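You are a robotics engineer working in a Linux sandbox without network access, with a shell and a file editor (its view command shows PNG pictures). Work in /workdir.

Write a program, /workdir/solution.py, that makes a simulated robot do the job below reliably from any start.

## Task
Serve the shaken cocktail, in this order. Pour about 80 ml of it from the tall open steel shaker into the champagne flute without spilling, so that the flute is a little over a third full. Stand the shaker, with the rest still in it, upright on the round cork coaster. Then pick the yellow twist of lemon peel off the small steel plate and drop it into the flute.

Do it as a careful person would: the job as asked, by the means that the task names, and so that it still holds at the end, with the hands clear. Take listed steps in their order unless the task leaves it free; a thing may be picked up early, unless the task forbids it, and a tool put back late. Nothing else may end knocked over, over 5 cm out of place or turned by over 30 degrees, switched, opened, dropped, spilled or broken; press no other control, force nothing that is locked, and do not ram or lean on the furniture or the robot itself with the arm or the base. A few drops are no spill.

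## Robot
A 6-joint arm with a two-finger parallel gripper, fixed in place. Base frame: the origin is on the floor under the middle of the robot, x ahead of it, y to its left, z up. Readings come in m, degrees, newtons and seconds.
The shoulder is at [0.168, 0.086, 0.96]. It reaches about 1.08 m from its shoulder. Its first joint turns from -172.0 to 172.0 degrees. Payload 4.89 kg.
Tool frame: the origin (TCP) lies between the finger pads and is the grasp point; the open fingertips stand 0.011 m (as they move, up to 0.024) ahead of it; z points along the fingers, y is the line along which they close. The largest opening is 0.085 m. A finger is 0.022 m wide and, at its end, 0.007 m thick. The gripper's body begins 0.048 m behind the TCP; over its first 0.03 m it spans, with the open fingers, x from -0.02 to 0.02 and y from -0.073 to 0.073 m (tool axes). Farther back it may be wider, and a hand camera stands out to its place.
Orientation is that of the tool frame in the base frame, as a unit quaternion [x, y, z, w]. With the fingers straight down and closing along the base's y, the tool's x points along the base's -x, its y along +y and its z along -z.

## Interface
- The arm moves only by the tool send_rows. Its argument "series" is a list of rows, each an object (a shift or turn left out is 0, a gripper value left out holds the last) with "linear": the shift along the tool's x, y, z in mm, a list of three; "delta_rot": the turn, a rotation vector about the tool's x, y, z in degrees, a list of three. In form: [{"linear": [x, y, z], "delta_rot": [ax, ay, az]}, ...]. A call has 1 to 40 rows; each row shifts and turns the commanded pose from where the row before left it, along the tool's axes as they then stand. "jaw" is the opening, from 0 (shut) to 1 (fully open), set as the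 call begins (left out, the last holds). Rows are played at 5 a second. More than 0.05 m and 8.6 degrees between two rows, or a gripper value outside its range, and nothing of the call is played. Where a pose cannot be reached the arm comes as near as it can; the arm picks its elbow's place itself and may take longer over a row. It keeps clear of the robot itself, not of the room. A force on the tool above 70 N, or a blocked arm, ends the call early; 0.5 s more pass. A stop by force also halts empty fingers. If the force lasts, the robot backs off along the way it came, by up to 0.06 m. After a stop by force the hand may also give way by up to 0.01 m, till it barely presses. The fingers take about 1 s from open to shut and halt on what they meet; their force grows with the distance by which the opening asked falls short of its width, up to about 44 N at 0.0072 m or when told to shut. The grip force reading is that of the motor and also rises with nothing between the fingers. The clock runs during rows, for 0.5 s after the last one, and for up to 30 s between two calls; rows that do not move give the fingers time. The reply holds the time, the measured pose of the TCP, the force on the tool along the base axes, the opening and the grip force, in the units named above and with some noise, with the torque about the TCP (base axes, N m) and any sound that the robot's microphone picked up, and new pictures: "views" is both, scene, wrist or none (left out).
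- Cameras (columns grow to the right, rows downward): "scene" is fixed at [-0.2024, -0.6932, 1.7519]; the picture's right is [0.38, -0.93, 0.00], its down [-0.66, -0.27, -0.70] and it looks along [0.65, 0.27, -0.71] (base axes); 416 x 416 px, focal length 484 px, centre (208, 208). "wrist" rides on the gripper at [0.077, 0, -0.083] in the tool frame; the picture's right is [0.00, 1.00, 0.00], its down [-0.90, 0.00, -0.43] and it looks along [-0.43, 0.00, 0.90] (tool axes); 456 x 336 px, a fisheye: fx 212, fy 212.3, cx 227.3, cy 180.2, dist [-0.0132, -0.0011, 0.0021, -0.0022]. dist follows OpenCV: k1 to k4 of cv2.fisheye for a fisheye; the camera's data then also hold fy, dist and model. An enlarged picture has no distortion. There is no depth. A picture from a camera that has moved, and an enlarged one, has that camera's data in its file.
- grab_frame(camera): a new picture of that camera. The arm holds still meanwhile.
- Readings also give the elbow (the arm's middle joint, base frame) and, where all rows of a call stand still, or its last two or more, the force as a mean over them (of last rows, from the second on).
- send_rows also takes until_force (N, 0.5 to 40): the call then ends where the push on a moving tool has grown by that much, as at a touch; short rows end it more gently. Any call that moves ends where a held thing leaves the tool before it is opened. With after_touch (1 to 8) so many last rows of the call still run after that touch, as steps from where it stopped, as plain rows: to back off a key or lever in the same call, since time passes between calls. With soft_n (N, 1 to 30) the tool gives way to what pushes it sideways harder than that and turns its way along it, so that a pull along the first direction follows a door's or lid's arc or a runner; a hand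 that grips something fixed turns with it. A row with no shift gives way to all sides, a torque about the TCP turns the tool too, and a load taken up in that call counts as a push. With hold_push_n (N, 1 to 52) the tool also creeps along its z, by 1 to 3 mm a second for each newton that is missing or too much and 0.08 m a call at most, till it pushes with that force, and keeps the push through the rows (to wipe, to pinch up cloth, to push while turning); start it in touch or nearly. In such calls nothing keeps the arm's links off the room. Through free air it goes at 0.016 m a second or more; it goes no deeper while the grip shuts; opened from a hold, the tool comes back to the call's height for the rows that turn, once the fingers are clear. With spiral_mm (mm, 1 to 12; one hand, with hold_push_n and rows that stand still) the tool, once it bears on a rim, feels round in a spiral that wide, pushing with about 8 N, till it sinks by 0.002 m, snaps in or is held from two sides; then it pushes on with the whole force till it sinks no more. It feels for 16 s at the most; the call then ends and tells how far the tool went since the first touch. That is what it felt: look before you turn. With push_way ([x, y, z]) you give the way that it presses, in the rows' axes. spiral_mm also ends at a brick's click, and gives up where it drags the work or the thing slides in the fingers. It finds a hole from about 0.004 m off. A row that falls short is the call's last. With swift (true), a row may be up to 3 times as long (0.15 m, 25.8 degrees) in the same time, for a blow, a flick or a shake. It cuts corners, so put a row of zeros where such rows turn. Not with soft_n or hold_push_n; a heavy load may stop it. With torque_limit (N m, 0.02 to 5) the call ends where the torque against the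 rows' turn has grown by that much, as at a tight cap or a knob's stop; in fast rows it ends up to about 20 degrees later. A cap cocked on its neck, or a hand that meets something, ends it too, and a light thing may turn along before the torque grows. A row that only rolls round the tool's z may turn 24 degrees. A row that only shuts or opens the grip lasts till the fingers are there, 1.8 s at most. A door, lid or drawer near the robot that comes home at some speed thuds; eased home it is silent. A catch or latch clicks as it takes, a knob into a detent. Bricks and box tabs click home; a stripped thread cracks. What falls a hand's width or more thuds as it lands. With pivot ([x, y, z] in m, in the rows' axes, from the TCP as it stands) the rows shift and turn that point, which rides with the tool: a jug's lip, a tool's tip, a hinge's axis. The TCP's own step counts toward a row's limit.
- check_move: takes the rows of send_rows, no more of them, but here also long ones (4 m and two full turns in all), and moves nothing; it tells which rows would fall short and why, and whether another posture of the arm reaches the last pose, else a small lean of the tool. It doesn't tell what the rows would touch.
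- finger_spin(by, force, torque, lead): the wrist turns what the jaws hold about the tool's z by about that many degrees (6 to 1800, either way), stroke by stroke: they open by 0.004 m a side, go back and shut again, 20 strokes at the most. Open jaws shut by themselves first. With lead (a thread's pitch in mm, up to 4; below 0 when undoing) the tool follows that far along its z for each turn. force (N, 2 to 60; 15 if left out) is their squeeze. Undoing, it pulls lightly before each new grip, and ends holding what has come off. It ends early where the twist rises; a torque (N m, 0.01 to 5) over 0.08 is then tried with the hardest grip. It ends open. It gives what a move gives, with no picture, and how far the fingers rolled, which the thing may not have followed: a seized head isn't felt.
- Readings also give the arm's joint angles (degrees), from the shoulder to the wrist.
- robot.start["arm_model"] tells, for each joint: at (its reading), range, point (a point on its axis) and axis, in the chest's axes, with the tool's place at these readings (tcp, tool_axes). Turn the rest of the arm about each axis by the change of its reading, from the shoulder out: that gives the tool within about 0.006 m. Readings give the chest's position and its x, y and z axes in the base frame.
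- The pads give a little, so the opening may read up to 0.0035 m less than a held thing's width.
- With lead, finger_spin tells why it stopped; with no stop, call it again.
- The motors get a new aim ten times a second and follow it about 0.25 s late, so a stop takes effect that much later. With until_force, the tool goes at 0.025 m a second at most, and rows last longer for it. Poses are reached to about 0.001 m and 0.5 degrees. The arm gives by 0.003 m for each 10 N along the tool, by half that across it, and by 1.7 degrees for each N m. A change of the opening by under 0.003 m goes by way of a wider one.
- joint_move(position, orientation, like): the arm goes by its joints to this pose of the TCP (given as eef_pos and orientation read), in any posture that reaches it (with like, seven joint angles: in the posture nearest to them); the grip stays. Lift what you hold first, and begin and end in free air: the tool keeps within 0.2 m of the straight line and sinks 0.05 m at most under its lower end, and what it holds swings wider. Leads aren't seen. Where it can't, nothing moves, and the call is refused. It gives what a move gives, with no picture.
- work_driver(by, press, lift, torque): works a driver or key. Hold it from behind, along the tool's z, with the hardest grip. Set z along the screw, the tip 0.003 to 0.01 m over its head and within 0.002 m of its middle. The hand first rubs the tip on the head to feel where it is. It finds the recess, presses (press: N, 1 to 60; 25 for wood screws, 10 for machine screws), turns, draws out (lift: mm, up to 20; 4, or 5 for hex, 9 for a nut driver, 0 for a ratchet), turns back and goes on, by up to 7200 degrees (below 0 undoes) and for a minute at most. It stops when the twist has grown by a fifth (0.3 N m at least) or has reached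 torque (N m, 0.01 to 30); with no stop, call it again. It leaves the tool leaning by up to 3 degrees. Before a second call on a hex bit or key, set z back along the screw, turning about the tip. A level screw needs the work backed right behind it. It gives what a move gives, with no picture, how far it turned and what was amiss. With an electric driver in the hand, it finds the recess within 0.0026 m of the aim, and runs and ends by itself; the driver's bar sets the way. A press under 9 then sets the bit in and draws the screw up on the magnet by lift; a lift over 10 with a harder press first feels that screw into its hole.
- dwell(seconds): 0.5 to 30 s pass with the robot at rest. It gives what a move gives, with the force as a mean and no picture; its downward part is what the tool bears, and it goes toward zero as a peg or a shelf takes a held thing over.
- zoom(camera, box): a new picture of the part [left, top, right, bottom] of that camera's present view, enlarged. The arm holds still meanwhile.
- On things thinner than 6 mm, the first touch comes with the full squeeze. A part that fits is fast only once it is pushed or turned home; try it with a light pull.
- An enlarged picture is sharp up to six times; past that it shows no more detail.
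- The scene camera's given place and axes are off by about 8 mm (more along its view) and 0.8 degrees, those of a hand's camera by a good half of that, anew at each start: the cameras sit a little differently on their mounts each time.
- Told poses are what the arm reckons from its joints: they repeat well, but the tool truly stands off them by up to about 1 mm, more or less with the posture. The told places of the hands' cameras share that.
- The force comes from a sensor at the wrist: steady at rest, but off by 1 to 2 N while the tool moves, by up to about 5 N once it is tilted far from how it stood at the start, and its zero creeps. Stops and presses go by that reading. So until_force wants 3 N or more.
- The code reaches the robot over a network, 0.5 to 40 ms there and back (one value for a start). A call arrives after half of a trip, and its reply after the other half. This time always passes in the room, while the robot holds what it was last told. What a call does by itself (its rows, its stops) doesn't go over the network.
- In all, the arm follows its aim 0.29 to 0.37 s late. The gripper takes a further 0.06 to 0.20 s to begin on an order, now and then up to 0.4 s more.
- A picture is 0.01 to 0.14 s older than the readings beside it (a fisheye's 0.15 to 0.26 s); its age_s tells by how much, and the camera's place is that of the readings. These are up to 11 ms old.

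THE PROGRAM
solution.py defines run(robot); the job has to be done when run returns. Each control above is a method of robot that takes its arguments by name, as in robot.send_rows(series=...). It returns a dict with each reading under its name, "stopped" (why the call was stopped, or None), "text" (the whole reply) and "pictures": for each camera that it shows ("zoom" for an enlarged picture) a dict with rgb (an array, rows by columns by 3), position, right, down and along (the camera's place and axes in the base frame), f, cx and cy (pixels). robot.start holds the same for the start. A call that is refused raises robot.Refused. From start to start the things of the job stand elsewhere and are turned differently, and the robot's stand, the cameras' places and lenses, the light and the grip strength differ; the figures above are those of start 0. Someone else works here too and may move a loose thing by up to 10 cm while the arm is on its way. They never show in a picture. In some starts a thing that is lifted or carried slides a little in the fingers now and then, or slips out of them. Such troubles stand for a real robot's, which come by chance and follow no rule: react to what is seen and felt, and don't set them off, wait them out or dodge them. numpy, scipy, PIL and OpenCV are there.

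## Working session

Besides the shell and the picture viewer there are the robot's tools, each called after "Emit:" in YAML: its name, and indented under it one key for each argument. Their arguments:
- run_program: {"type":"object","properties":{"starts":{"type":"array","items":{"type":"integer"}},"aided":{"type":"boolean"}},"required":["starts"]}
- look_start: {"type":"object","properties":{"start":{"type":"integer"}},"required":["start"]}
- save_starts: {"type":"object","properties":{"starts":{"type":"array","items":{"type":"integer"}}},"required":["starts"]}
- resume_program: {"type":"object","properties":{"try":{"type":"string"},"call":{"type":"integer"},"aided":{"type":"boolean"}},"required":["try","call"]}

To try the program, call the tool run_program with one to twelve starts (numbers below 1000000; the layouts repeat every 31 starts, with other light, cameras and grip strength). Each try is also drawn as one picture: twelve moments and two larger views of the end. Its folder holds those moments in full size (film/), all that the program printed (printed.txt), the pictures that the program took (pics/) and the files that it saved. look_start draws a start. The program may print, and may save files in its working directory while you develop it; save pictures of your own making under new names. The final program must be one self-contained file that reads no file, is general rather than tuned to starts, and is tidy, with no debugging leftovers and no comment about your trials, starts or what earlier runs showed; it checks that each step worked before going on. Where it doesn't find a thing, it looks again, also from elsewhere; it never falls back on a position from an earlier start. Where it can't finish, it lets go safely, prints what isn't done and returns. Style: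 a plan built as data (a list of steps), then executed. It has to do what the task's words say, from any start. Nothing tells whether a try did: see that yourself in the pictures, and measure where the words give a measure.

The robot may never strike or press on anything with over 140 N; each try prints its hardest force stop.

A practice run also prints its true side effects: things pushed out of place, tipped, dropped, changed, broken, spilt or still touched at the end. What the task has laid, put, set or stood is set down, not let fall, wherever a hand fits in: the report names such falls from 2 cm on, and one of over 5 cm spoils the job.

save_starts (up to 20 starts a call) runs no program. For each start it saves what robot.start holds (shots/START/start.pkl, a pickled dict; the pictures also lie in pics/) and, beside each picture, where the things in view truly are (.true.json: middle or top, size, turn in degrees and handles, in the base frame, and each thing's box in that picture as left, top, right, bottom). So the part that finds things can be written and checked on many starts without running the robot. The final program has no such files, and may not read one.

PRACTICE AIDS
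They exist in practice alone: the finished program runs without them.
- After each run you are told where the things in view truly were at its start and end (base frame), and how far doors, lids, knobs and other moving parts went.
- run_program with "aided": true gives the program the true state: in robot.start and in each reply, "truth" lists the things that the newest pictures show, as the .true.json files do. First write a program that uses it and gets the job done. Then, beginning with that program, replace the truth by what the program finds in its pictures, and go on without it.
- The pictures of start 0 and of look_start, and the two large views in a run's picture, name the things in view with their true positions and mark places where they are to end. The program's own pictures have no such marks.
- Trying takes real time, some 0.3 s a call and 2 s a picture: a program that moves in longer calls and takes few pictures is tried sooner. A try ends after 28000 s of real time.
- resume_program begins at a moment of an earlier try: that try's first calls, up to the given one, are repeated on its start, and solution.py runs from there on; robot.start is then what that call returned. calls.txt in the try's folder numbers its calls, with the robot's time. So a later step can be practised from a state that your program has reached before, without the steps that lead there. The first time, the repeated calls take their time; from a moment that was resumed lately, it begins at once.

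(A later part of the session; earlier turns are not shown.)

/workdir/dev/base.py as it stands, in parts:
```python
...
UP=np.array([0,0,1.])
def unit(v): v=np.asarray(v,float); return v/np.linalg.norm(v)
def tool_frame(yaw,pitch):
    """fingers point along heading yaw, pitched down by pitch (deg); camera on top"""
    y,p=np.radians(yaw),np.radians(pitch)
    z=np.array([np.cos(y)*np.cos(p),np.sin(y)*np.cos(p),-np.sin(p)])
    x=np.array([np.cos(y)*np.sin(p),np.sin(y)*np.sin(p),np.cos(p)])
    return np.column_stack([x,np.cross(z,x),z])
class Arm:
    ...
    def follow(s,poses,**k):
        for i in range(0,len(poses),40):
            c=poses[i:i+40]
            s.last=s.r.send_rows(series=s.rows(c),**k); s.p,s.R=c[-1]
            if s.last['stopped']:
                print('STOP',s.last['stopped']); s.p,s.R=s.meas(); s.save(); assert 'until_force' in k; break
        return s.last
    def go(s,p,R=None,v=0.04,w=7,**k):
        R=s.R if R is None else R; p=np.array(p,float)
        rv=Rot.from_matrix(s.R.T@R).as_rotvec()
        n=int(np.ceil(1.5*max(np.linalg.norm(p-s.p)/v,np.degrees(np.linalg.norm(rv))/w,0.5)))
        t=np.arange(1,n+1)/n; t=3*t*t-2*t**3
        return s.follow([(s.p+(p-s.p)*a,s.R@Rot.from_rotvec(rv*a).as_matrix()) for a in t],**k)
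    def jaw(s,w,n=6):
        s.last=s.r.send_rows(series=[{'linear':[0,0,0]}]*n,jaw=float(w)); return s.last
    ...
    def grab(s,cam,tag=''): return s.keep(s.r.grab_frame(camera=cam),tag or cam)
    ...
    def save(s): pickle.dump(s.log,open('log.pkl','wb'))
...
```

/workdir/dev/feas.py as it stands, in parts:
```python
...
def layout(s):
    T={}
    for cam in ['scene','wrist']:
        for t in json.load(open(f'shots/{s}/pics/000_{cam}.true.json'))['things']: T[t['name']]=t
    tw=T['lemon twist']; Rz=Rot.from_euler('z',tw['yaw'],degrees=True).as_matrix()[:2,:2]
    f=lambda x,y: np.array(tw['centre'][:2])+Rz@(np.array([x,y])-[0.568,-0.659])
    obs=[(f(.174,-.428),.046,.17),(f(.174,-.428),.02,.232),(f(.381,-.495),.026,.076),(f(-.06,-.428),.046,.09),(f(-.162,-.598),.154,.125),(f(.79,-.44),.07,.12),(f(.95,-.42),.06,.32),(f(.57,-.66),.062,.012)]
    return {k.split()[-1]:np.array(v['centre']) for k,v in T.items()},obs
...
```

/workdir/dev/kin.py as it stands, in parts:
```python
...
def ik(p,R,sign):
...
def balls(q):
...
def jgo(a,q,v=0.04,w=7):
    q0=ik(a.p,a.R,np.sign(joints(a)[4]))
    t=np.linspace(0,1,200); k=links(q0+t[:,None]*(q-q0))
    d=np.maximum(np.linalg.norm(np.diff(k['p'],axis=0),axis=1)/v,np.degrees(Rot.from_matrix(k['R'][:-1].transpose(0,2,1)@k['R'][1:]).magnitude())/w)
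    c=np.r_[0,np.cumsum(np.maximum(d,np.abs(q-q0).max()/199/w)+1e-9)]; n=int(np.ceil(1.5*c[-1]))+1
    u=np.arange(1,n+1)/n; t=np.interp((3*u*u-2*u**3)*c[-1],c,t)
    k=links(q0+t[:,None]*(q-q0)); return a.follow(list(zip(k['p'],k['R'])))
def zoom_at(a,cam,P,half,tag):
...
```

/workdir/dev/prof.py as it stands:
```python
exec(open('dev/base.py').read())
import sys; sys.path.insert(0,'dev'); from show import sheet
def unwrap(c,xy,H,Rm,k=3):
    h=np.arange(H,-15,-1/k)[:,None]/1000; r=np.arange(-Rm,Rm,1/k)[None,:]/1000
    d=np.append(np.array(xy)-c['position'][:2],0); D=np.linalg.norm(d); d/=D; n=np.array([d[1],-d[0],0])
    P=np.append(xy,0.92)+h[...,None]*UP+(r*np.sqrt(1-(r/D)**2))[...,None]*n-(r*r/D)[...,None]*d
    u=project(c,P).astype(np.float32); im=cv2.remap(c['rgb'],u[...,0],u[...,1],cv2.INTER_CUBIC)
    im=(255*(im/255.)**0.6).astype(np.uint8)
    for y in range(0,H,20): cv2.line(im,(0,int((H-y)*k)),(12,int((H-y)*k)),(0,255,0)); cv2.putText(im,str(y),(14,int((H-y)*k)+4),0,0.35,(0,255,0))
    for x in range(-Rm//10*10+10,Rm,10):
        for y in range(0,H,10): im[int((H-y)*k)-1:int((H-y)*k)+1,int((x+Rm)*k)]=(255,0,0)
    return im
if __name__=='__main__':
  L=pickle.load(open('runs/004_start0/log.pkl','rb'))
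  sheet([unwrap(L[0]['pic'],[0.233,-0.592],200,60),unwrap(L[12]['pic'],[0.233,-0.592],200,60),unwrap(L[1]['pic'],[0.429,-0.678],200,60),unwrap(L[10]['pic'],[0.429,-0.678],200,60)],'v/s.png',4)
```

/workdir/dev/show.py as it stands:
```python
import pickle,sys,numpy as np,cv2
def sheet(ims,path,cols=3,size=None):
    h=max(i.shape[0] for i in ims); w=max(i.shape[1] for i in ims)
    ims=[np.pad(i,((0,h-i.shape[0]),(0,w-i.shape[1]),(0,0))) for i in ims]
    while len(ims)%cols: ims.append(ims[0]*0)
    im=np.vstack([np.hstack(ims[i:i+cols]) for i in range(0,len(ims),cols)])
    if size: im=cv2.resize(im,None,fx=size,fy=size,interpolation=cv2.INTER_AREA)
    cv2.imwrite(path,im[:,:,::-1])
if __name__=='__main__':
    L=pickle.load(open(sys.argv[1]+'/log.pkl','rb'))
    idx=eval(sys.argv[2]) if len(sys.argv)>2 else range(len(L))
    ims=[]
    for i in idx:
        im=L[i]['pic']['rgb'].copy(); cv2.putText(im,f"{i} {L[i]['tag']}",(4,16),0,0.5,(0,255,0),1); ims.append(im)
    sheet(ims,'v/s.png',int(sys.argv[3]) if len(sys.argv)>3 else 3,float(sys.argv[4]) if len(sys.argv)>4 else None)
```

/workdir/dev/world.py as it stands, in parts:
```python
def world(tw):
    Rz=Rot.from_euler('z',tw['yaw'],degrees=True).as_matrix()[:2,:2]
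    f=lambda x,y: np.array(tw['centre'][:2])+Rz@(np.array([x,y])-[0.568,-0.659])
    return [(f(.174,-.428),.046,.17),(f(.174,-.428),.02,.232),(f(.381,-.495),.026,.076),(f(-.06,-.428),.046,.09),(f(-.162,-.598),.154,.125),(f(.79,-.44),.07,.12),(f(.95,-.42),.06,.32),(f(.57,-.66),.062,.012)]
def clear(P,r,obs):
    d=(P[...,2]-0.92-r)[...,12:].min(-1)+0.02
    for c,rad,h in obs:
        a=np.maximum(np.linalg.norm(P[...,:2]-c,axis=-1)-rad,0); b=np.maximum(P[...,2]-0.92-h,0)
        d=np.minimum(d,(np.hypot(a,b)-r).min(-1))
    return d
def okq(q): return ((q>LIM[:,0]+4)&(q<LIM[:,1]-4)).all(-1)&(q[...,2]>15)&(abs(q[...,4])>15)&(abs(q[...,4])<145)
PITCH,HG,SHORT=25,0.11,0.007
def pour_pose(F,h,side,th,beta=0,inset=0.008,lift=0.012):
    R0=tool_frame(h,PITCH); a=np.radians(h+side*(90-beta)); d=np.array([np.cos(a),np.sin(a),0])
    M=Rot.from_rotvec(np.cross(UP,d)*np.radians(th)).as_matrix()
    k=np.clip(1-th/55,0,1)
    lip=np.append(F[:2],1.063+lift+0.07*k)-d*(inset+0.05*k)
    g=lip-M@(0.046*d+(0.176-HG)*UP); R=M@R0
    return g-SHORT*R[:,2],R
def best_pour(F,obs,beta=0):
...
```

```bash
cd /workdir; cat > dev/e3.py <<'E'
def run(robot):
    a=Arm(robot)
    T={t['name']:t for t in robot.start['truth']}; obs=world(T['lemon twist'])
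    S,F=np.array(T['cocktail shaker']['centre']),np.array(T['champagne flute']['centre'])
    def rep(tag):
        o=a.last; print(tag,o['eef_pos'],o['opening'],o['grip_force'],o.get('mean force'),o['torque'],o['clock'],[l for l in o['text'].split('\n') if 'sound' in l or 'hear' in l])
    h0=40; R=tool_frame(h0,PITCH); g=np.append(S[:2],0.92+HG); z=R[:,2]
    jgo(a,ik(g-0.055*z+0.14*UP,R,1)); rep('over')
    a.go(g-0.055*z,R); a.jaw(1,2); rep('pre')
    a.grab('wrist')
    a.go(g-SHORT*z,R,v=0.01); a.jaw(1,2); rep('at')
    a.grab('wrist')
    a.last=robot.dwell(seconds=3); rep('empty')
    a.jaw(0,8); rep('shut')
    a.go(a.p+0.08*UP,v=0.01); a.jaw(0,3); rep('lifted')
    a.last=robot.dwell(seconds=3); rep('full')
    a.grab('wrist'); zoom_at(a,'scene',g+0.08*UP,60,'held'); print(a.truth['cocktail shaker'])
    b=best_pour(F,obs,90); print(b[:8])
    d,h,side=min([x for x in b if x[0]>b[0][0]-0.005],key=lambda x:abs(x[1]-h0))
    p,R=pour_pose(F,h,side,0,90); a.go(p,R,v=0.02,w=4)
    a.last=robot.dwell(seconds=3); rep('upright')
    th=0
    for t2 in [30,55,60,64,67,70,72,74,76,78,80]:
        n=int(max(5,(t2-th)/2.5)); a.follow([pour_pose(F,h,side,t,90) for t in np.linspace(th,t2,n+1)[1:]]); th=t2
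        a.last=robot.dwell(seconds=2); rep(f'tilt{th}')
        a.grab('wrist',f't{th}'); zoom_at(a,'scene',F+0.02*UP,50,f's{th}')
        t=a.truth['cocktail shaker']; print('    ',t['centre'],t['tilt'],np.round(a.p+SHORT*a.R[:,2]-0.022*(a.R@np.array([np.cos(np.radians(PITCH)),0,-np.sin(np.radians(PITCH))])),3),a.truth['champagne flute'])
    a.follow([pour_pose(F,h,side,t,90) for t in np.linspace(th,0,30)[1:]])
    a.last=robot.dwell(seconds=3); rep('upright'); a.grab('wrist'); zoom_at(a,'scene',F,45,'end')
    a.save()
E
cat dev/base.py dev/kin.py dev/world.py dev/e3.py > solution.py
```

```text
(no output)
```

Emit:
run_program:
  starts: [20]
  aided: true

```text
start 20: the program ran to its end; ended at 94 s after 64 calls; force stops 0; side effects: shaker is still touched; picture: runs/007_start20/film.png
truly, at the start (base frame, m): cocktail shaker middle [0.222, -0.525, 1.008], turned -86.0 degrees; champagne flute middle [0.36, -0.698, 0.991], turned -125.0 degrees; coaster middle [0.469, -0.394, 0.923], turned -92.0 degrees; lemon twist middle [0.518, -0.609, 0.927], turned 0.0 degrees; Ivystill gin bottle middle [0.124, -0.378, 1.036], turned 6.0 degrees; jigger middle [0.331, -0.445, 0.958], turned 0.0 degrees; shaker cap middle [-0.11, -0.378, 0.988], turned 0.0 degrees; strainer lid middle [-0.11, -0.378, 0.958], turned 0.0 degrees
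truly, at the end (base frame, m): cocktail shaker middle [0.264, -0.715, 1.059], turned -116.0 degrees; champagne flute middle [0.36, -0.698, 0.991], turned -125.0 degrees; coaster middle [0.469, -0.394, 0.923], turned -92.0 degrees; lemon twist middle [0.518, -0.609, 0.927], turned 0.0 degrees; jigger middle [0.331, -0.445, 0.958], turned 0.0 degrees; garnish plate middle [0.52, -0.61, 0.926], turned 0.0 degrees; Ivystill gin bottle middle [0.124, -0.378, 1.036], turned 6.0 degrees
, 'tilt': 0, 'foot_top_z': [0.92, 1.063]}
tilt64 [0.2737, -0.7127, 1.0941] 0.0751 40.0 [0.44, -0.06, -3.75] [0.06, -0.06, -0.01] 54.4 []
     [0.259, -0.715, 1.071] 51 [ 0.254 -0.717  1.078] {'name': 'champagne flute', 'centre': [0.36, -0.698, 0.991], 'size': [0.054, 0.054, 0.143], 'yaw': -125.0, 'tilt': 0, 'foot_top_z': [0.92, 1.063]}
tilt67 [0.2746, -0.7125, 1.0978] 0.0751 40.2 [0.46, -0.13, -3.47] [0.02, -0.06, 0.02] 58.6 []
     [0.259, -0.715, 1.076] 55 [ 0.255 -0.717  1.083] {'name': 'champagne flute', 'centre': [0.36, -0.698, 0.991], 'size': [0.054, 0.054, 0.143], 'yaw': -125.0, 'tilt': 0, 'foot_top_z': [0.92, 1.063]}
tilt70 [0.2763, -0.7126, 1.1016] 0.0751 40.2 [-0.06, -0.05, -3.81] [0.07, -0.15, -0.02] 62.8 []
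     [0.259, -0.715, 1.081] 57 [ 0.255 -0.716  1.088] {'name': 'champagne flute', 'centre': [0.36, -0.698, 0.991], 'size': [0.054, 0.054, 0.143], 'yaw': -125.0, 'tilt': 0, 'foot_top_z': [0.92, 1.063]}
tilt72 [0.2768, -0.7122, 1.1046] 0.0751 40.2 [-0.3, 0.19, -3.38] [-0.03, -0.13, 0.03] 67.0 []
     [0.259, -0.715, 1.084] 59 [ 0.256 -0.716  1.092] {'name': 'champagne flute', 'centre': [0.36, -0.698, 0.991], 'size': [0.054, 0.054, 0.143], 'yaw': -125.0, 'tilt': 0, 'foot_top_z': [0.92, 1.063]}
tilt74 [0.2778, -0.7123, 1.1071] 0.0751 40.1 [-0.08, -0.42, -3.67] [0.08, -0.15, 0.01] 71.1 []
     [0.259, -0.716, 1.087] 61 [ 0.256 -0.716  1.095] {'name': 'champagne flute', 'centre': [0.36, -0.698, 0.991], 'size': [0.054, 0.054, 0.143], 'yaw': -125.0, 'tilt': 0, 'foot_top_z': [0.92, 1.063]}
tilt76 [0.279, -0.7122, 1.11] 0.0751 39.9 [-0.53, -0.04, -3.71] [0.08, -0.16, 0.0] 75.3 []
     [0.26, -0.715, 1.091] 63 [ 0.257 -0.716  1.098] {'name': 'champagne flute', 'centre': [0.36, -0.698, 0.991], 'size': [0.054, 0.054, 0.143], 'yaw': -125.0, 'tilt': 0, 'foot_top_z': [0.92, 1.063]}
tilt78 [0.2796, -0.7119, 1.1137] 0.0751 39.6 [-0.15, -0.36, -3.59] [0.07, -0.15, -0.02] 79.5 []
     [0.26, -0.715, 1.095] 65 [ 0.258 -0.716  1.102] {'name': 'champagne flute', 'centre': [0.36, -0.698, 0.991], 'size': [0.054, 0.054, 0.143], 'yaw': -125.0, 'tilt': 0, 'foot_top_z': [0.92, 1.063]}
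tilt80 [0.2811, -0.7113, 1.1159] 0.0751 39.7 [-0.21, -0.95, -3.52] [0.21, -0.18, -0.06] 83.7 []
     [0.261, -0.715, 1.098] 67 [ 0.259 -0.716  1.105] {'name': 'champagne flute', 'centre': [0.36, -0.698, 0.991], 'size': [0.054, 0.054, 0.143], 'yaw': -125.0, 'tilt': 0, 'foot_top_z': [0.92, 1.063]}
upright [0.2504, -0.7172, 1.0829] 0.0751 40.2 [3.71, 3.05, -5.04] [-0.1, -0.02, -0.26] 93.7 []
```

```bash
cd /workdir; head -16 runs/007_start20/printed.txt | cut -c1-190; python3 dev/show.py runs/007_start20 "[0,1,2,3,4,6,24,25,26]" 3 0.9
```

```text
over [0.184, -0.5568, 1.193] 0.0852 0.1 None [-0.02, -0.08, -0.08] 7.4 []
pre [0.1843, -0.5567, 1.0526] 0.0852 0.1 [2.02, 2.46, -1.28] [-0.05, -0.03, -0.04] 10.3 []
at [0.2174, -0.5288, 1.033] 0.0852 0.1 [2.06, 2.45, -1.51] [0.02, -0.11, -0.03] 13.5 []
empty [0.2174, -0.5288, 1.033] 0.0852 0.2 [2.05, 2.46, -1.5] [-0.01, -0.08, -0.06] 17.1 []
shut [0.2174, -0.529, 1.0322] 0.0751 40.0 [1.85, 2.07, -1.24] [-0.01, -0.07, -0.06] 19.7 []
lifted [0.2172, -0.5288, 1.1125] 0.0751 40.8 [1.71, 2.08, -4.99] [-0.02, -0.07, -0.05] 24.1 []
full [0.2172, -0.5288, 1.1125] 0.0751 40.2 [1.73, 2.09, -5.02] [0.04, -0.12, -0.06] 27.6 []
{'name': 'cocktail shaker', 'centre': [0.222, -0.525, 1.088], 'size': [0.094, 0.094, 0.176], 'yaw': -86.0, 'tilt': 1, 'foot_top_z': [1.0, 1.177]}
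[(np.float64(0.052), 10, 1), (np.float64(0.052), 10, -1), (np.float64(0.052), 5, 1), (np.float64(0.052), 5, -1), (np.float64(0.052), 0, 1), (np.float64(0.052), 0, -1), (np.float64(0.052), -5
upright [0.2515, -0.7163, 1.0811] 0.0751 40.0 [3.2, 2.68, -5.21] [-0.09, -0.08, -0.27] 35.1 []
tilt30 [0.2543, -0.7165, 1.0774] 0.0751 40.1 [2.04, 1.71, -4.12] [-0.17, 0.06, -0.11] 40.7 []
     [0.248, -0.718, 1.053] 30 [ 0.247 -0.718  1.054] {'name': 'champagne flute', 'centre': [0.36, -0.698, 0.991], 'size': [0.054, 0.054, 0.143], 'yaw': -125.0, 'tilt': 0, 'foot_top_z': [0.9
tilt55 [0.2721, -0.713, 1.0811] 0.0751 39.8 [0.83, 0.25, -3.67] [0.02, -0.05, 0.01] 45.9 []
     [0.259, -0.715, 1.058] 47 [ 0.255 -0.716  1.062] {'name': 'champagne flute', 'centre': [0.36, -0.698, 0.991], 'size': [0.054, 0.054, 0.143], 'yaw': -125.0, 'tilt': 0, 'foot_top_z': [0.9
tilt60 [0.2727, -0.7133, 1.0884] 0.0751 40.0 [0.79, -0.18, -3.57] [0.11, 0.0, 0.01] 50.2 []
     [0.26, -0.716, 1.065] 48 [ 0.254 -0.717  1.071] {'name': 'champagne flute', 'centre': [0.36, -0.698, 0.991], 'size': [0.054, 0.054, 0.143], 'yaw': -125.0, 'tilt': 0, 'foot_top_z': [0.92
```

View /workdir/v/s.png

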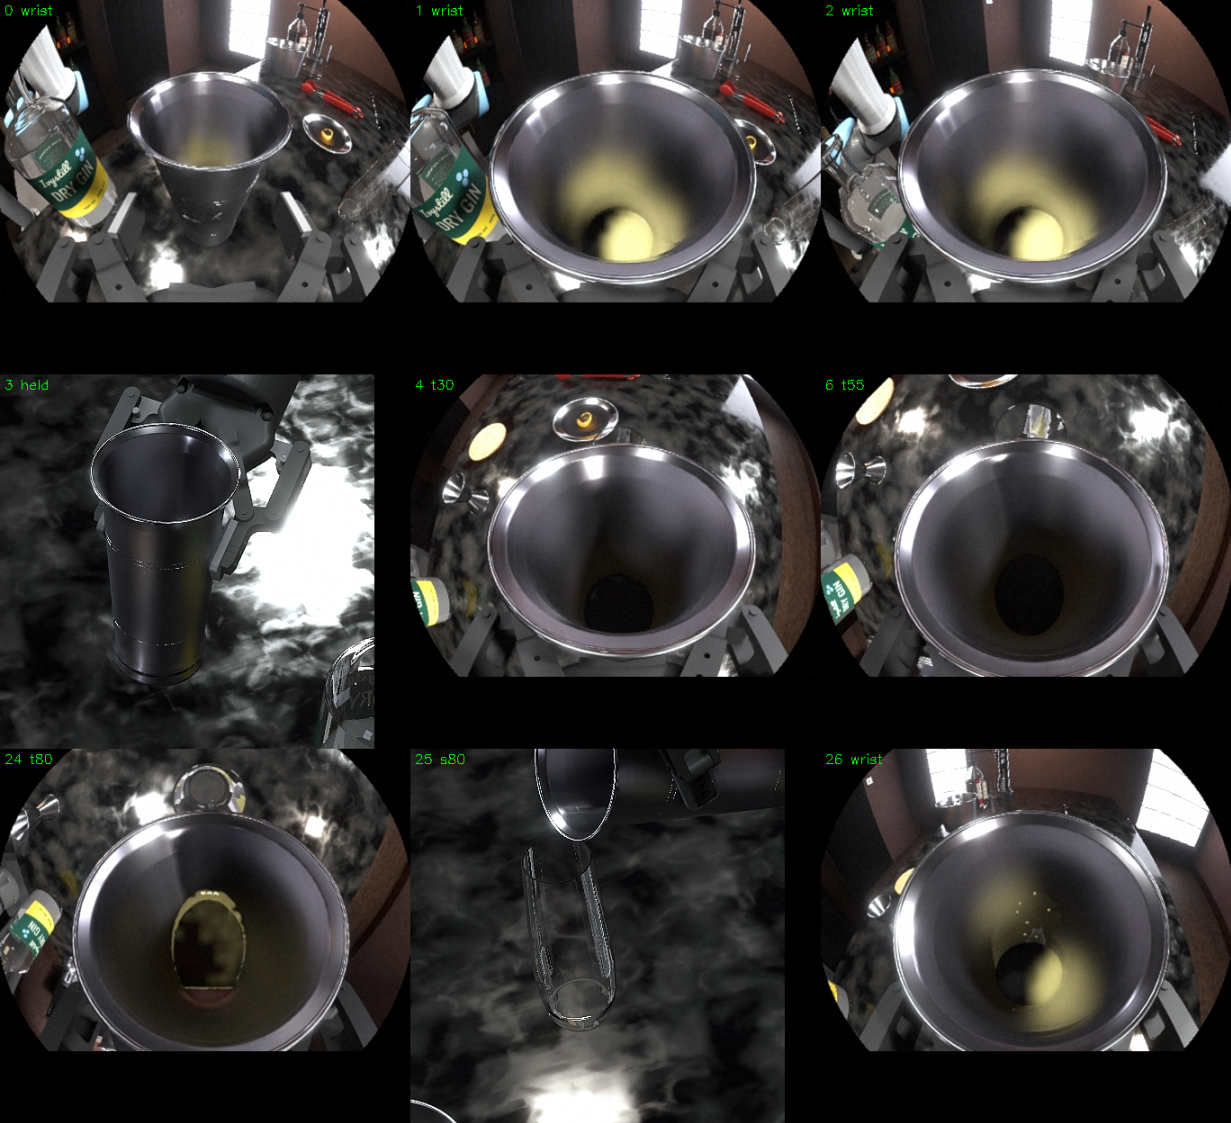

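```bash
cd /workdir; cat > dev/t1.py <<'E'
exec(open('dev/base.py').read())
import sys; sys.path.insert(0,'dev'); from show import sheet
L=pickle.load(open('runs/007_start20/log.pkl','rb'))
ims=[]
for i in (1,24):
    c=L[i]['pic']; im=cv2.resize((255*(c['rgb']/255.)**0.7).astype(np.uint8)[:,70:400],None,fx=2.2,fy=2.2,interpolation=cv2.INTER_CUBIC); ims.append(im)
sheet(ims,'v/s.png',2)
E
python3 dev/t1.py
```

```text
(no output)
```

View /workdir/v/s.png

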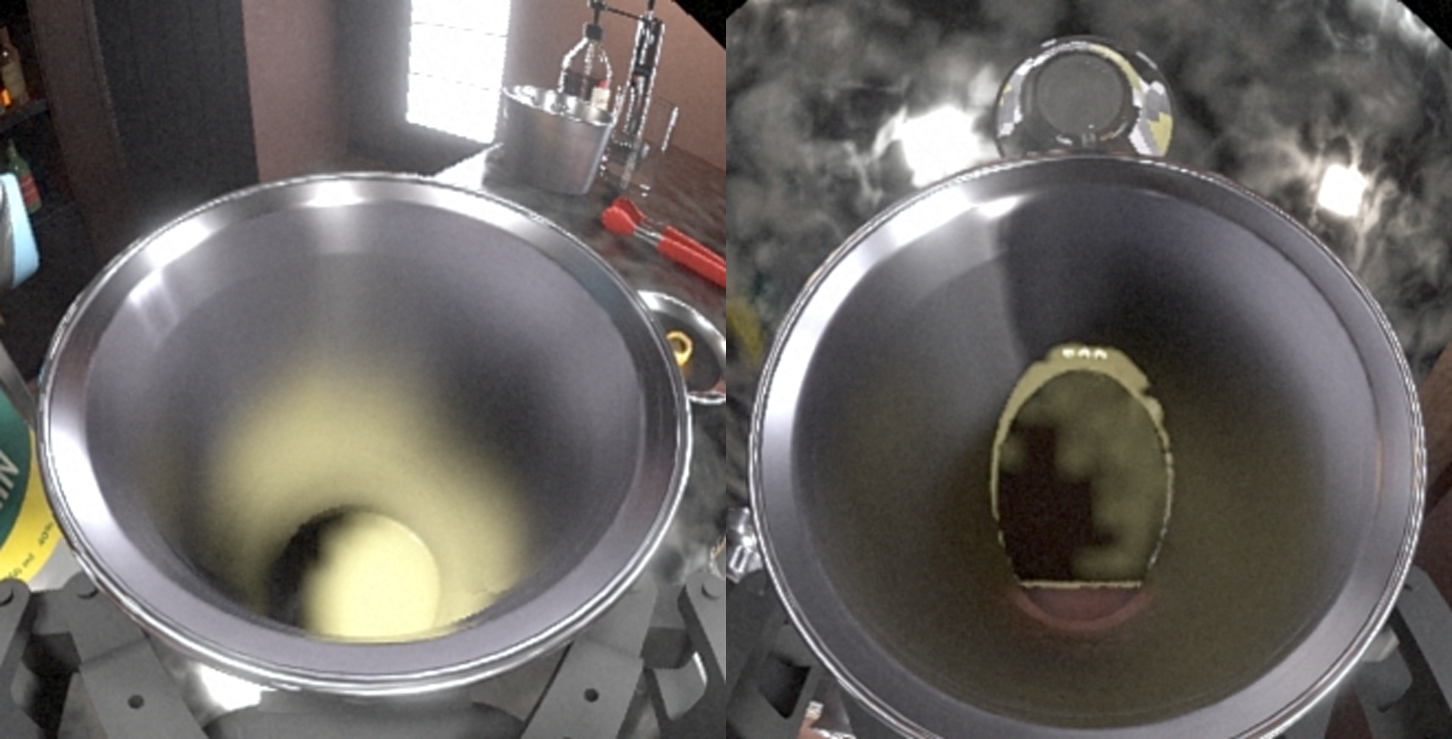

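```bash
cd /workdir; cat > dev/e3.py <<'E'
def run(robot):
    global PITCH
    a=Arm(robot); PITCH=35
    T={t['name']:t for t in robot.start['truth']}; obs=world(T['lemon twist'])
    S,F=np.array(T['cocktail shaker']['centre']),np.array(T['champagne flute']['centre'])
    def rep(tag):
        o=a.last; print(tag,o['opening'],o.get('mean force'),o['clock'],[l for l in o['text'].split('\n') if 'sound' in l or 'hear' in l],end=' ')
    h0=40; R=tool_frame(h0,PITCH); g=np.append(S[:2],0.92+HG); z=R[:,2]; hd=unit(z*[1,1,0])
    jgo(a,ik(g-0.06*hd+0.14*UP,R,1))
    a.go(g-0.06*hd,R); a.jaw(1,2)
    a.grab('wrist')
    a.go(g-SHORT*z,R,v=0.01); a.jaw(1,2)
    a.grab('wrist')
    a.last=robot.dwell(seconds=3); rep('empty')
    a.jaw(0,8); rep('shut')
    a.go(a.p+0.08*UP,v=0.01); a.jaw(0,3)
    a.last=robot.dwell(seconds=3); rep('full')
    a.grab('wrist'); zoom_at(a,'scene',g+0.08*UP,60,'held'); print(a.truth['cocktail shaker'])
    h,side=0,1
    p,R=pour_pose(F,h,side,0,90); a.go(p,R,v=0.02,w=4)
    a.last=robot.dwell(seconds=5); rep('upright'); print()
    th=0; PITCH=38
    for t2 in [55,70,73,75,76,77,78,79,80,81,82,83,84]:
        n=int(max(5,(t2-th)/2.5)); a.follow([pour_pose(F,h,side,t,90) for t in np.linspace(th,t2,n+1)[1:]]); th=t2
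        a.last=robot.dwell(seconds=2); rep(f'tilt{th}')
        a.grab('wrist',f't{th}'); zoom_at(a,'scene',F+0.02*UP,50,f's{th}')
        t=a.truth['cocktail shaker']; print(t['centre'],t['tilt'],np.round(a.p+SHORT*a.R[:,2]-0.022*(a.R@np.array([np.cos(np.radians(PITCH)),0,-np.sin(np.radians(PITCH))])),3))
    a.follow([pour_pose(F,h,side,t,90) for t in np.linspace(th,0,30)[1:]])
    a.last=robot.dwell(seconds=5); rep('upright'); a.grab('wrist'); zoom_at(a,'scene',F,45,'end')
    a.save()
E
cat dev/base.py dev/kin.py dev/world.py dev/e3.py > solution.py
```

```text
(no output)
```

Emit:
run_program:
  starts: [20]
  aided: true

```text
start 20: the program ran to its end; ended at 107 s after 72 calls; force stops 0; side effects: shaker is still touched; picture: runs/008_start20/film.png
truly, at the start (base frame, m): cocktail shaker middle [0.222, -0.525, 1.008], turned -86.0 degrees; champagne flute middle [0.36, -0.698, 0.991], turned -125.0 degrees; coaster middle [0.469, -0.394, 0.923], turned -92.0 degrees; lemon twist middle [0.518, -0.609, 0.927], turned 0.0 degrees; Ivystill gin bottle middle [0.124, -0.378, 1.036], turned 6.0 degrees; jigger middle [0.331, -0.445, 0.958], turned 0.0 degrees; shaker cap middle [-0.11, -0.378, 0.988], turned 0.0 degrees; strainer lid middle [-0.11, -0.378, 0.958], turned 0.0 degrees
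truly, at the end (base frame, m): cocktail shaker middle [0.255, -0.699, 1.058], turned -126.0 degrees; champagne flute middle [0.36, -0.698, 0.991], turned -125.0 degrees; coaster middle [0.469, -0.394, 0.923], turned -92.0 degrees; lemon twist middle [0.518, -0.609, 0.927], turned 0.0 degrees; jigger middle [0.331, -0.445, 0.958], turned 0.0 degrees; garnish plate middle [0.52, -0.61, 0.926], turned 0.0 degrees; Ivystill gin bottle middle [0.124, -0.378, 1.036], turned 6.0 degrees; sugar syrup bottle middle [-0.159, -0.572, 0.985], turned -75.0 degrees
empty 0.0852 [1.4, 1.75, -1.81] 17.1 [] shut 0.0751 [1.25, 0.9, -1.0] 19.9 [] full 0.0751 [1.49, 1.81, -4.71] 27.9 [] {'name': 'cocktail shaker', 'centre': [0.222, -0.525, 1.088], 'size': [0.094, 0.094, 0.176], 'yaw': -86.0, 'tilt': 0, 'foot_top_z': [1.0, 1.176]}
upright 0.0751 [3.19, 2.14, -5.12] 37.1 [] 
tilt55 0.0751 [-0.3, -0.4, -2.95] 44.6 [] [0.253, -0.699, 1.062] 58 [ 0.254 -0.698  1.062]
tilt70 0.0751 [-0.15, -0.95, -3.31] 49.0 [] [0.253, -0.698, 1.088] 73 [ 0.254 -0.698  1.088]
tilt73 0.0751 [-0.54, -0.93, -3.6] 53.2 [] [0.253, -0.699, 1.093] 76 [ 0.254 -0.698  1.093]
tilt75 0.0751 [-0.72, -0.89, -2.93] 57.4 [] [0.254, -0.698, 1.096] 78 [ 0.255 -0.698  1.097]
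tilt76 0.0751 [-1.07, -0.85, -3.01] 61.5 [] [0.255, -0.698, 1.098] 78 [ 0.255 -0.698  1.098]
tilt77 0.0751 [-1.45, -0.51, -2.95] 65.7 [] [0.255, -0.699, 1.1] 80 [ 0.256 -0.698  1.1  ]
tilt78 0.0751 [-1.34, -0.97, -2.86] 69.9 [] [0.255, -0.698, 1.102] 81 [ 0.256 -0.698  1.102]
tilt79 0.0751 [-1.21, -0.93, -2.24] 74.1 [] [0.256, -0.699, 1.104] 82 [ 0.257 -0.698  1.103]
tilt80 0.0751 [-0.97, -0.92, -2.73] 78.3 [] [0.256, -0.699, 1.105] 83 [ 0.257 -0.698  1.105]
tilt81 0.0751 [-0.64, -0.79, -2.18] 82.4 [] [0.257, -0.698, 1.108] 84 [ 0.258 -0.698  1.107]
tilt82 0.0751 [-1.22, -0.93, -2.47] 86.6 [] [0.257, -0.699, 1.109] 85 [ 0.258 -0.698  1.108]
tilt83 0.0751 [-0.9, -1.18, -1.98] 90.8 [] [0.258, -0.698, 1.111] 86 [ 0.259 -0.698  1.11 ]
tilt84 0.0751 [-1.2, -1.44, -2.17] 95.0 [] [0.258, -0.698, 1.113] 87 [ 0.26  -0.698  1.112]
upright 0.0751 [3.44, 2.16, -4.15] 107.0 []
```

```bash
cd /workdir; cat > dev/t1.py <<'E'
exec(open('dev/base.py').read())
import sys; sys.path.insert(0,'dev'); from show import sheet
L=pickle.load(open('runs/008_start20/log.pkl','rb'))
ims=[]
for t in (70,73,75,77,79,81,83,84):
    c=[l for l in L if l['tag']==f't{t}'][0]['pic']; im=(255*(c['rgb']/255.)**0.7).astype(np.uint8)[:280,135:320].copy(); cv2.putText(im,str(t),(4,16),0,0.5,(0,255,0),1); ims.append(im)
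for t in (70,73,75,77,79,81,83,84):
    c=[l for l in L if l['tag']==f's{t}'][0]['pic']; ims.append((255*(c['rgb']/255.)**0.7).astype(np.uint8)[:340,95:280])
sheet(ims,'v/s.png',8)
E
python3 dev/t1.py
```

```text
(no output)
```

View /workdir/v/s.png

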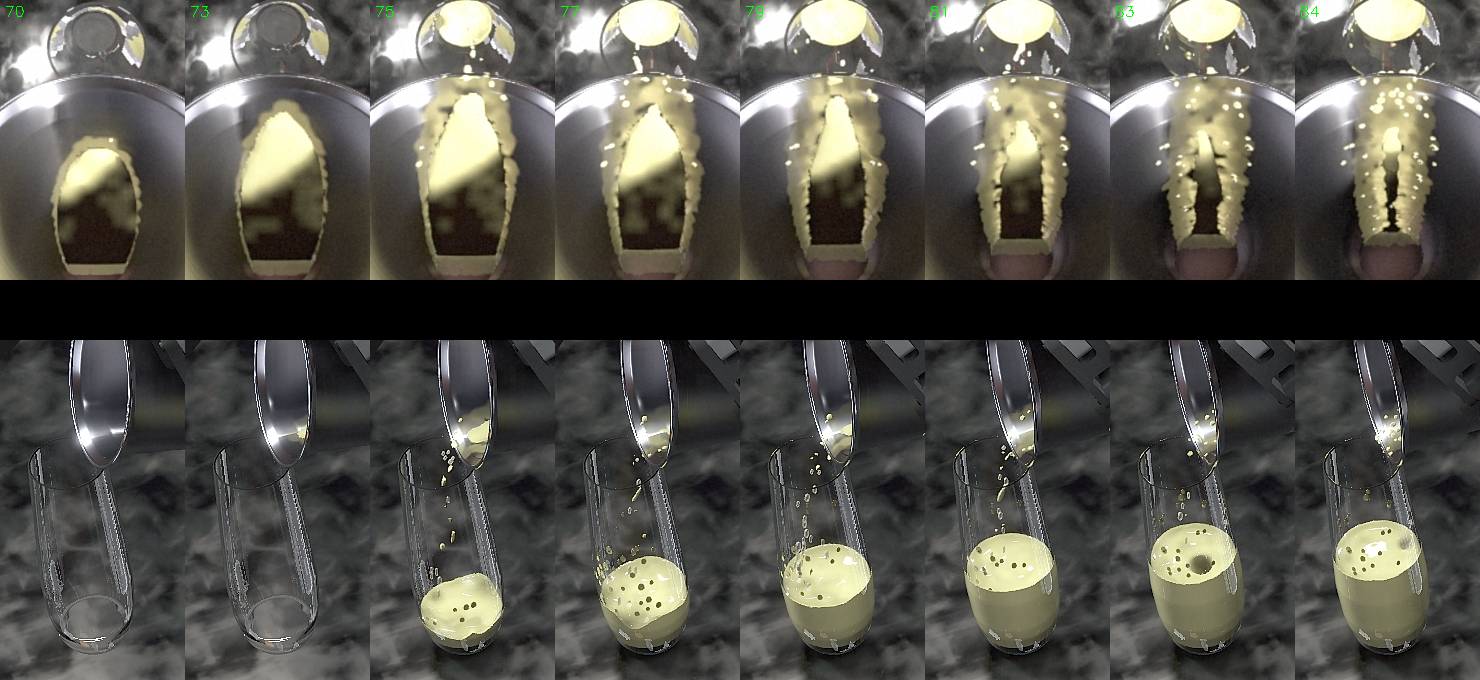

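```bash
cd /workdir; cat > dev/t1.py <<'E'
exec(open('dev/prof.py').read().split("if __name__")[0])
L=pickle.load(open('runs/008_start20/log.pkl','rb'))
ims=[]
for t in ('s70','s77','s79','s81','s84','end'):
    c=[l for l in L if l['tag']==t][0]['pic']
    ims.append(unwrap(c,[0.36,-0.698],180,35,3.5))
print(c['position'])
sheet(ims,'v/s.png',6)
E
python3 dev/t1.py
```

```text
[0.4942 0.0448 1.7508]
```

View /workdir/v/s.png

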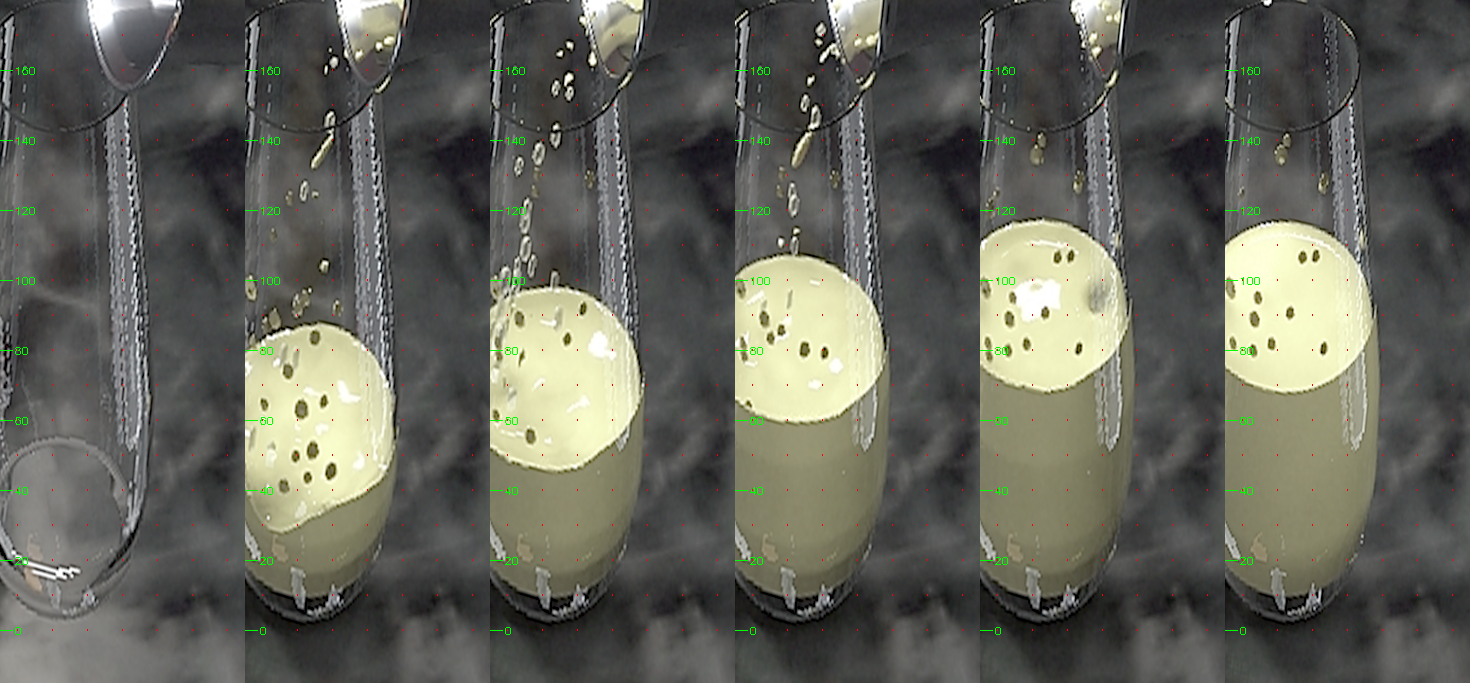

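```bash
cd /workdir
cat > dev/feas4.py <<'E'
src=open('dev/feas.py').read().split("if __name__")[0]; exec(src); exec(open('dev/world.py').read())
PITCH=36
H=np.arange(-180,180,5); Rs=np.array([tool_frame(h,PITCH) for h in H])
def selfgap(P,r):
    a,b=P[...,:22,:],P[...,32:,:]
    return (np.linalg.norm(a[...,:,None,:]-b[...,None,:,:],axis=-1)-r[:22,None]-r[None,32:]).min((-1,-2))
P,r=balls(np.array([-45.8, 2.5, 116.9, 166.8, 148.0, -142.5])); print(selfgap(P,r))
for s in range(31):
    T,obs=layout(s); fl=(T['flute'][:2],.027,.143); line=f'{s:2d}'
    c=pickle.load(open(f'shots/{s}/start.pkl','rb'))['pictures']['scene']; ctr=c['position']+c['along']*(0.92-c['position'][2])/c['along'][2]
    line+=f" ctr {np.round(ctr[:2],2)} far {[round(float(np.linalg.norm(T[k][:2]-ctr[:2])),2) for k in ('shaker','flute','coaster','twist')]}"
    for name in ('shaker','coaster'):
        p=np.append(T[name][:2],1.03); d=np.ones(len(H))
        for back,up in ((0.007,0),(0.065,0),(0.065,0.08),(0,0.08)):
            q=ik(p-back*Rs[...,2]+up*UP,Rs,1); P,r=balls(q); d=np.minimum(d,np.where(okq(q)&(selfgap(P,r)>0.02),clear(P,r,obs+[fl]),-1))
        line+=f' | {d.max()*1000:3.0f} n={(d>0.035).sum():2d}'
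    b=[x for x in best_pour(T['flute'],obs,90) if x[2]==1]; good=[x for x in b if x[0]>0.035]; vis=0
    for d,h,_ in good:
        p,R=pour_pose(T['flute'],h,1,82,90); P,r=balls(ik(p,R,1)); ax=R@np.array([np.cos(np.radians(PITCH)),0,-np.sin(np.radians(PITCH))])
        P=np.vstack([P,p+ax*np.array([-0.08,-0.04,0,0.03])[:,None]]); r=np.r_[r,[.04]*4]
        F=np.append(T['flute'][:2],0.965); v=unit(c['position']-F); w=P-F; dist=np.linalg.norm(w-(w@v)[:,None]*v,axis=1)-r
        vis+=dist.min()>0.03
    print(line,f'| pour {b[0][0]} n={len(good)} vis={vis}')
E
python3 dev/feas4.py
```

```text
0.03675473707551348
 0 ctr [ 0.56 -0.38] far [0.38, 0.32, 0.11, 0.28] |  75 n=11 |  87 n=21 | pour 0.052 n=6 vis=0
 1 ctr [ 0.45 -0.38] far [0.35, 0.24, 0.11, 0.26] |  60 n=19 |  99 n=23 | pour 0.052 n=16 vis=0
 2 ctr [ 0.49 -0.21] far [0.36, 0.44, 0.26, 0.45] |  38 n= 1 |  66 n=27 | pour 0.052 n=12 vis=3
 3 ctr [ 0.36 -0.44] far [0.22, 0.35, 0.14, 0.27] |  59 n=11 | 100 n=24 | pour 0.052 n=12 vis=0
 4 ctr [ 0.16 -0.49] far [0.23, 0.22, 0.38, 0.42] |  92 n=34 |  76 n=20 | pour 0.052 n=15 vis=10
 5 ctr [ 0.47 -0.26] far [0.44, 0.09, 0.15, 0.36] |  90 n=15 |  37 n= 1 | pour 0.052 n=31 vis=31
 6 ctr [ 0.28 -0.28] far [0.34, 0.38, 0.19, 0.43] |  42 n= 2 | 114 n=39 | pour 0.052 n=14 vis=0
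 7 ctr [ 0.47 -0.01] far [0.33, 0.26, 0.15, 0.31] |  53 n= 8 |  60 n=28 | pour 0.052 n=24 vis=8
 8 ctr [ 0.42 -0.39] far [0.37, 0.15, 0.09, 0.24] |  57 n=17 |  99 n=18 | pour 0.052 n=20 vis=8
 9 ctr [ 0.41 -0.3 ] far [0.44, 0.07, 0.22, 0.33] |  41 n= 8 |  75 n=13 | pour 0.052 n=37 vis=37
10 ctr [ 0.33 -0.37] far [0.21, 0.3, 0.26, 0.38] |  25 n= 0 |  86 n=23 | pour 0.052 n=18 vis=7
11 ctr [0.43 0.05] far [0.43, 0.47, 0.21, 0.46] |  66 n= 9 | 116 n=36 | pour 0.052 n=18 vis=15
12 ctr [ 0.32 -0.35] far [0.41, 0.24, 0.12, 0.34] |  71 n=11 | 114 n=37 | pour 0.052 n=9 vis=2
13 ctr [ 0.29 -0.41] far [0.31, 0.33, 0.14, 0.3] |  54 n=14 | 116 n=36 | pour 0.052 n=17 vis=0
14 ctr [ 0.22 -0.42] far [0.31, 0.28, 0.29, 0.42] |  69 n=12 |  95 n=21 | pour 0.052 n=15 vis=11
15 ctr [ 0.12 -0.7 ] far [0.19, 0.12, 0.39, 0.35] |  40 n= 3 |  84 n=22 | pour 0.052 n=12 vis=11
16 ctr [ 0.22 -0.4 ] far [0.12, 0.35, 0.24, 0.41] |  65 n=13 |  91 n=29 | pour 0.052 n=16 vis=11
17 ctr [ 0.   -0.56] far [0.22, 0.36, 0.46, 0.52] |  83 n=13 |  67 n=13 | pour 0.052 n=18 vis=12
18 ctr [ 0.53 -0.37] far [0.29, 0.42, 0.04, 0.29] |  60 n= 9 | 120 n=24 | pour 0.052 n=20 vis=9
19 ctr [ 0.49 -0.12] far [0.51, 0.58, 0.25, 0.49] |  52 n= 9 |  87 n=32 | pour 0.052 n=16 vis=10
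20 ctr [ 0.19 -0.7 ] far [0.18, 0.17, 0.42, 0.34] |  77 n=16 |  99 n=26 | pour 0.052 n=7 vis=7
21 ctr [ 0.41 -0.38] far [0.35, 0.27, 0.13, 0.28] |  92 n=10 |  94 n=24 | pour 0.052 n=16 vis=5
22 ctr [ 0.13 -0.6 ] far [0.09, 0.27, 0.36, 0.39] | 109 n=12 | 100 n=32 | pour 0.052 n=10 vis=8
23 ctr [ 0.32 -0.32] far [0.26, 0.27, 0.25, 0.38] |  73 n=15 |  88 n=21 | pour 0.052 n=19 vis=11
24 ctr [ 0.45 -0.28] far [0.35, 0.2, 0.08, 0.33] |  70 n=16 |  92 n=23 | pour 0.052 n=28 vis=23
25 ctr [ 0.39 -0.52] far [0.35, 0.28, 0.12, 0.16] |  50 n=13 | 118 n=44 | pour 0.052 n=16 vis=0
26 ctr [ 0.32 -0.28] far [0.35, 0.21, 0.24, 0.38] |  64 n=17 |  84 n=16 | pour 0.052 n=24 vis=21
27 ctr [ 0.34 -0.34] far [0.37, 0.26, 0.14, 0.29] |  38 n= 5 | 100 n=31 | pour 0.052 n=19 vis=7
28 ctr [ 0.3  -0.29] far [0.44, 0.15, 0.28, 0.43] |  91 n=13 |  65 n=20 | pour 0.052 n=31 vis=31
29 ctr [ 0.53 -0.38] far [0.36, 0.39, 0.09, 0.28] |  57 n= 8 |  85 n=22 | pour 0.052 n=8 vis=0
30 ctr [ 0.36 -0.43] far [0.35, 0.3, 0.1, 0.26] |  65 n=14 |  87 n=23 | pour 0.052 n=5 vis=0
```

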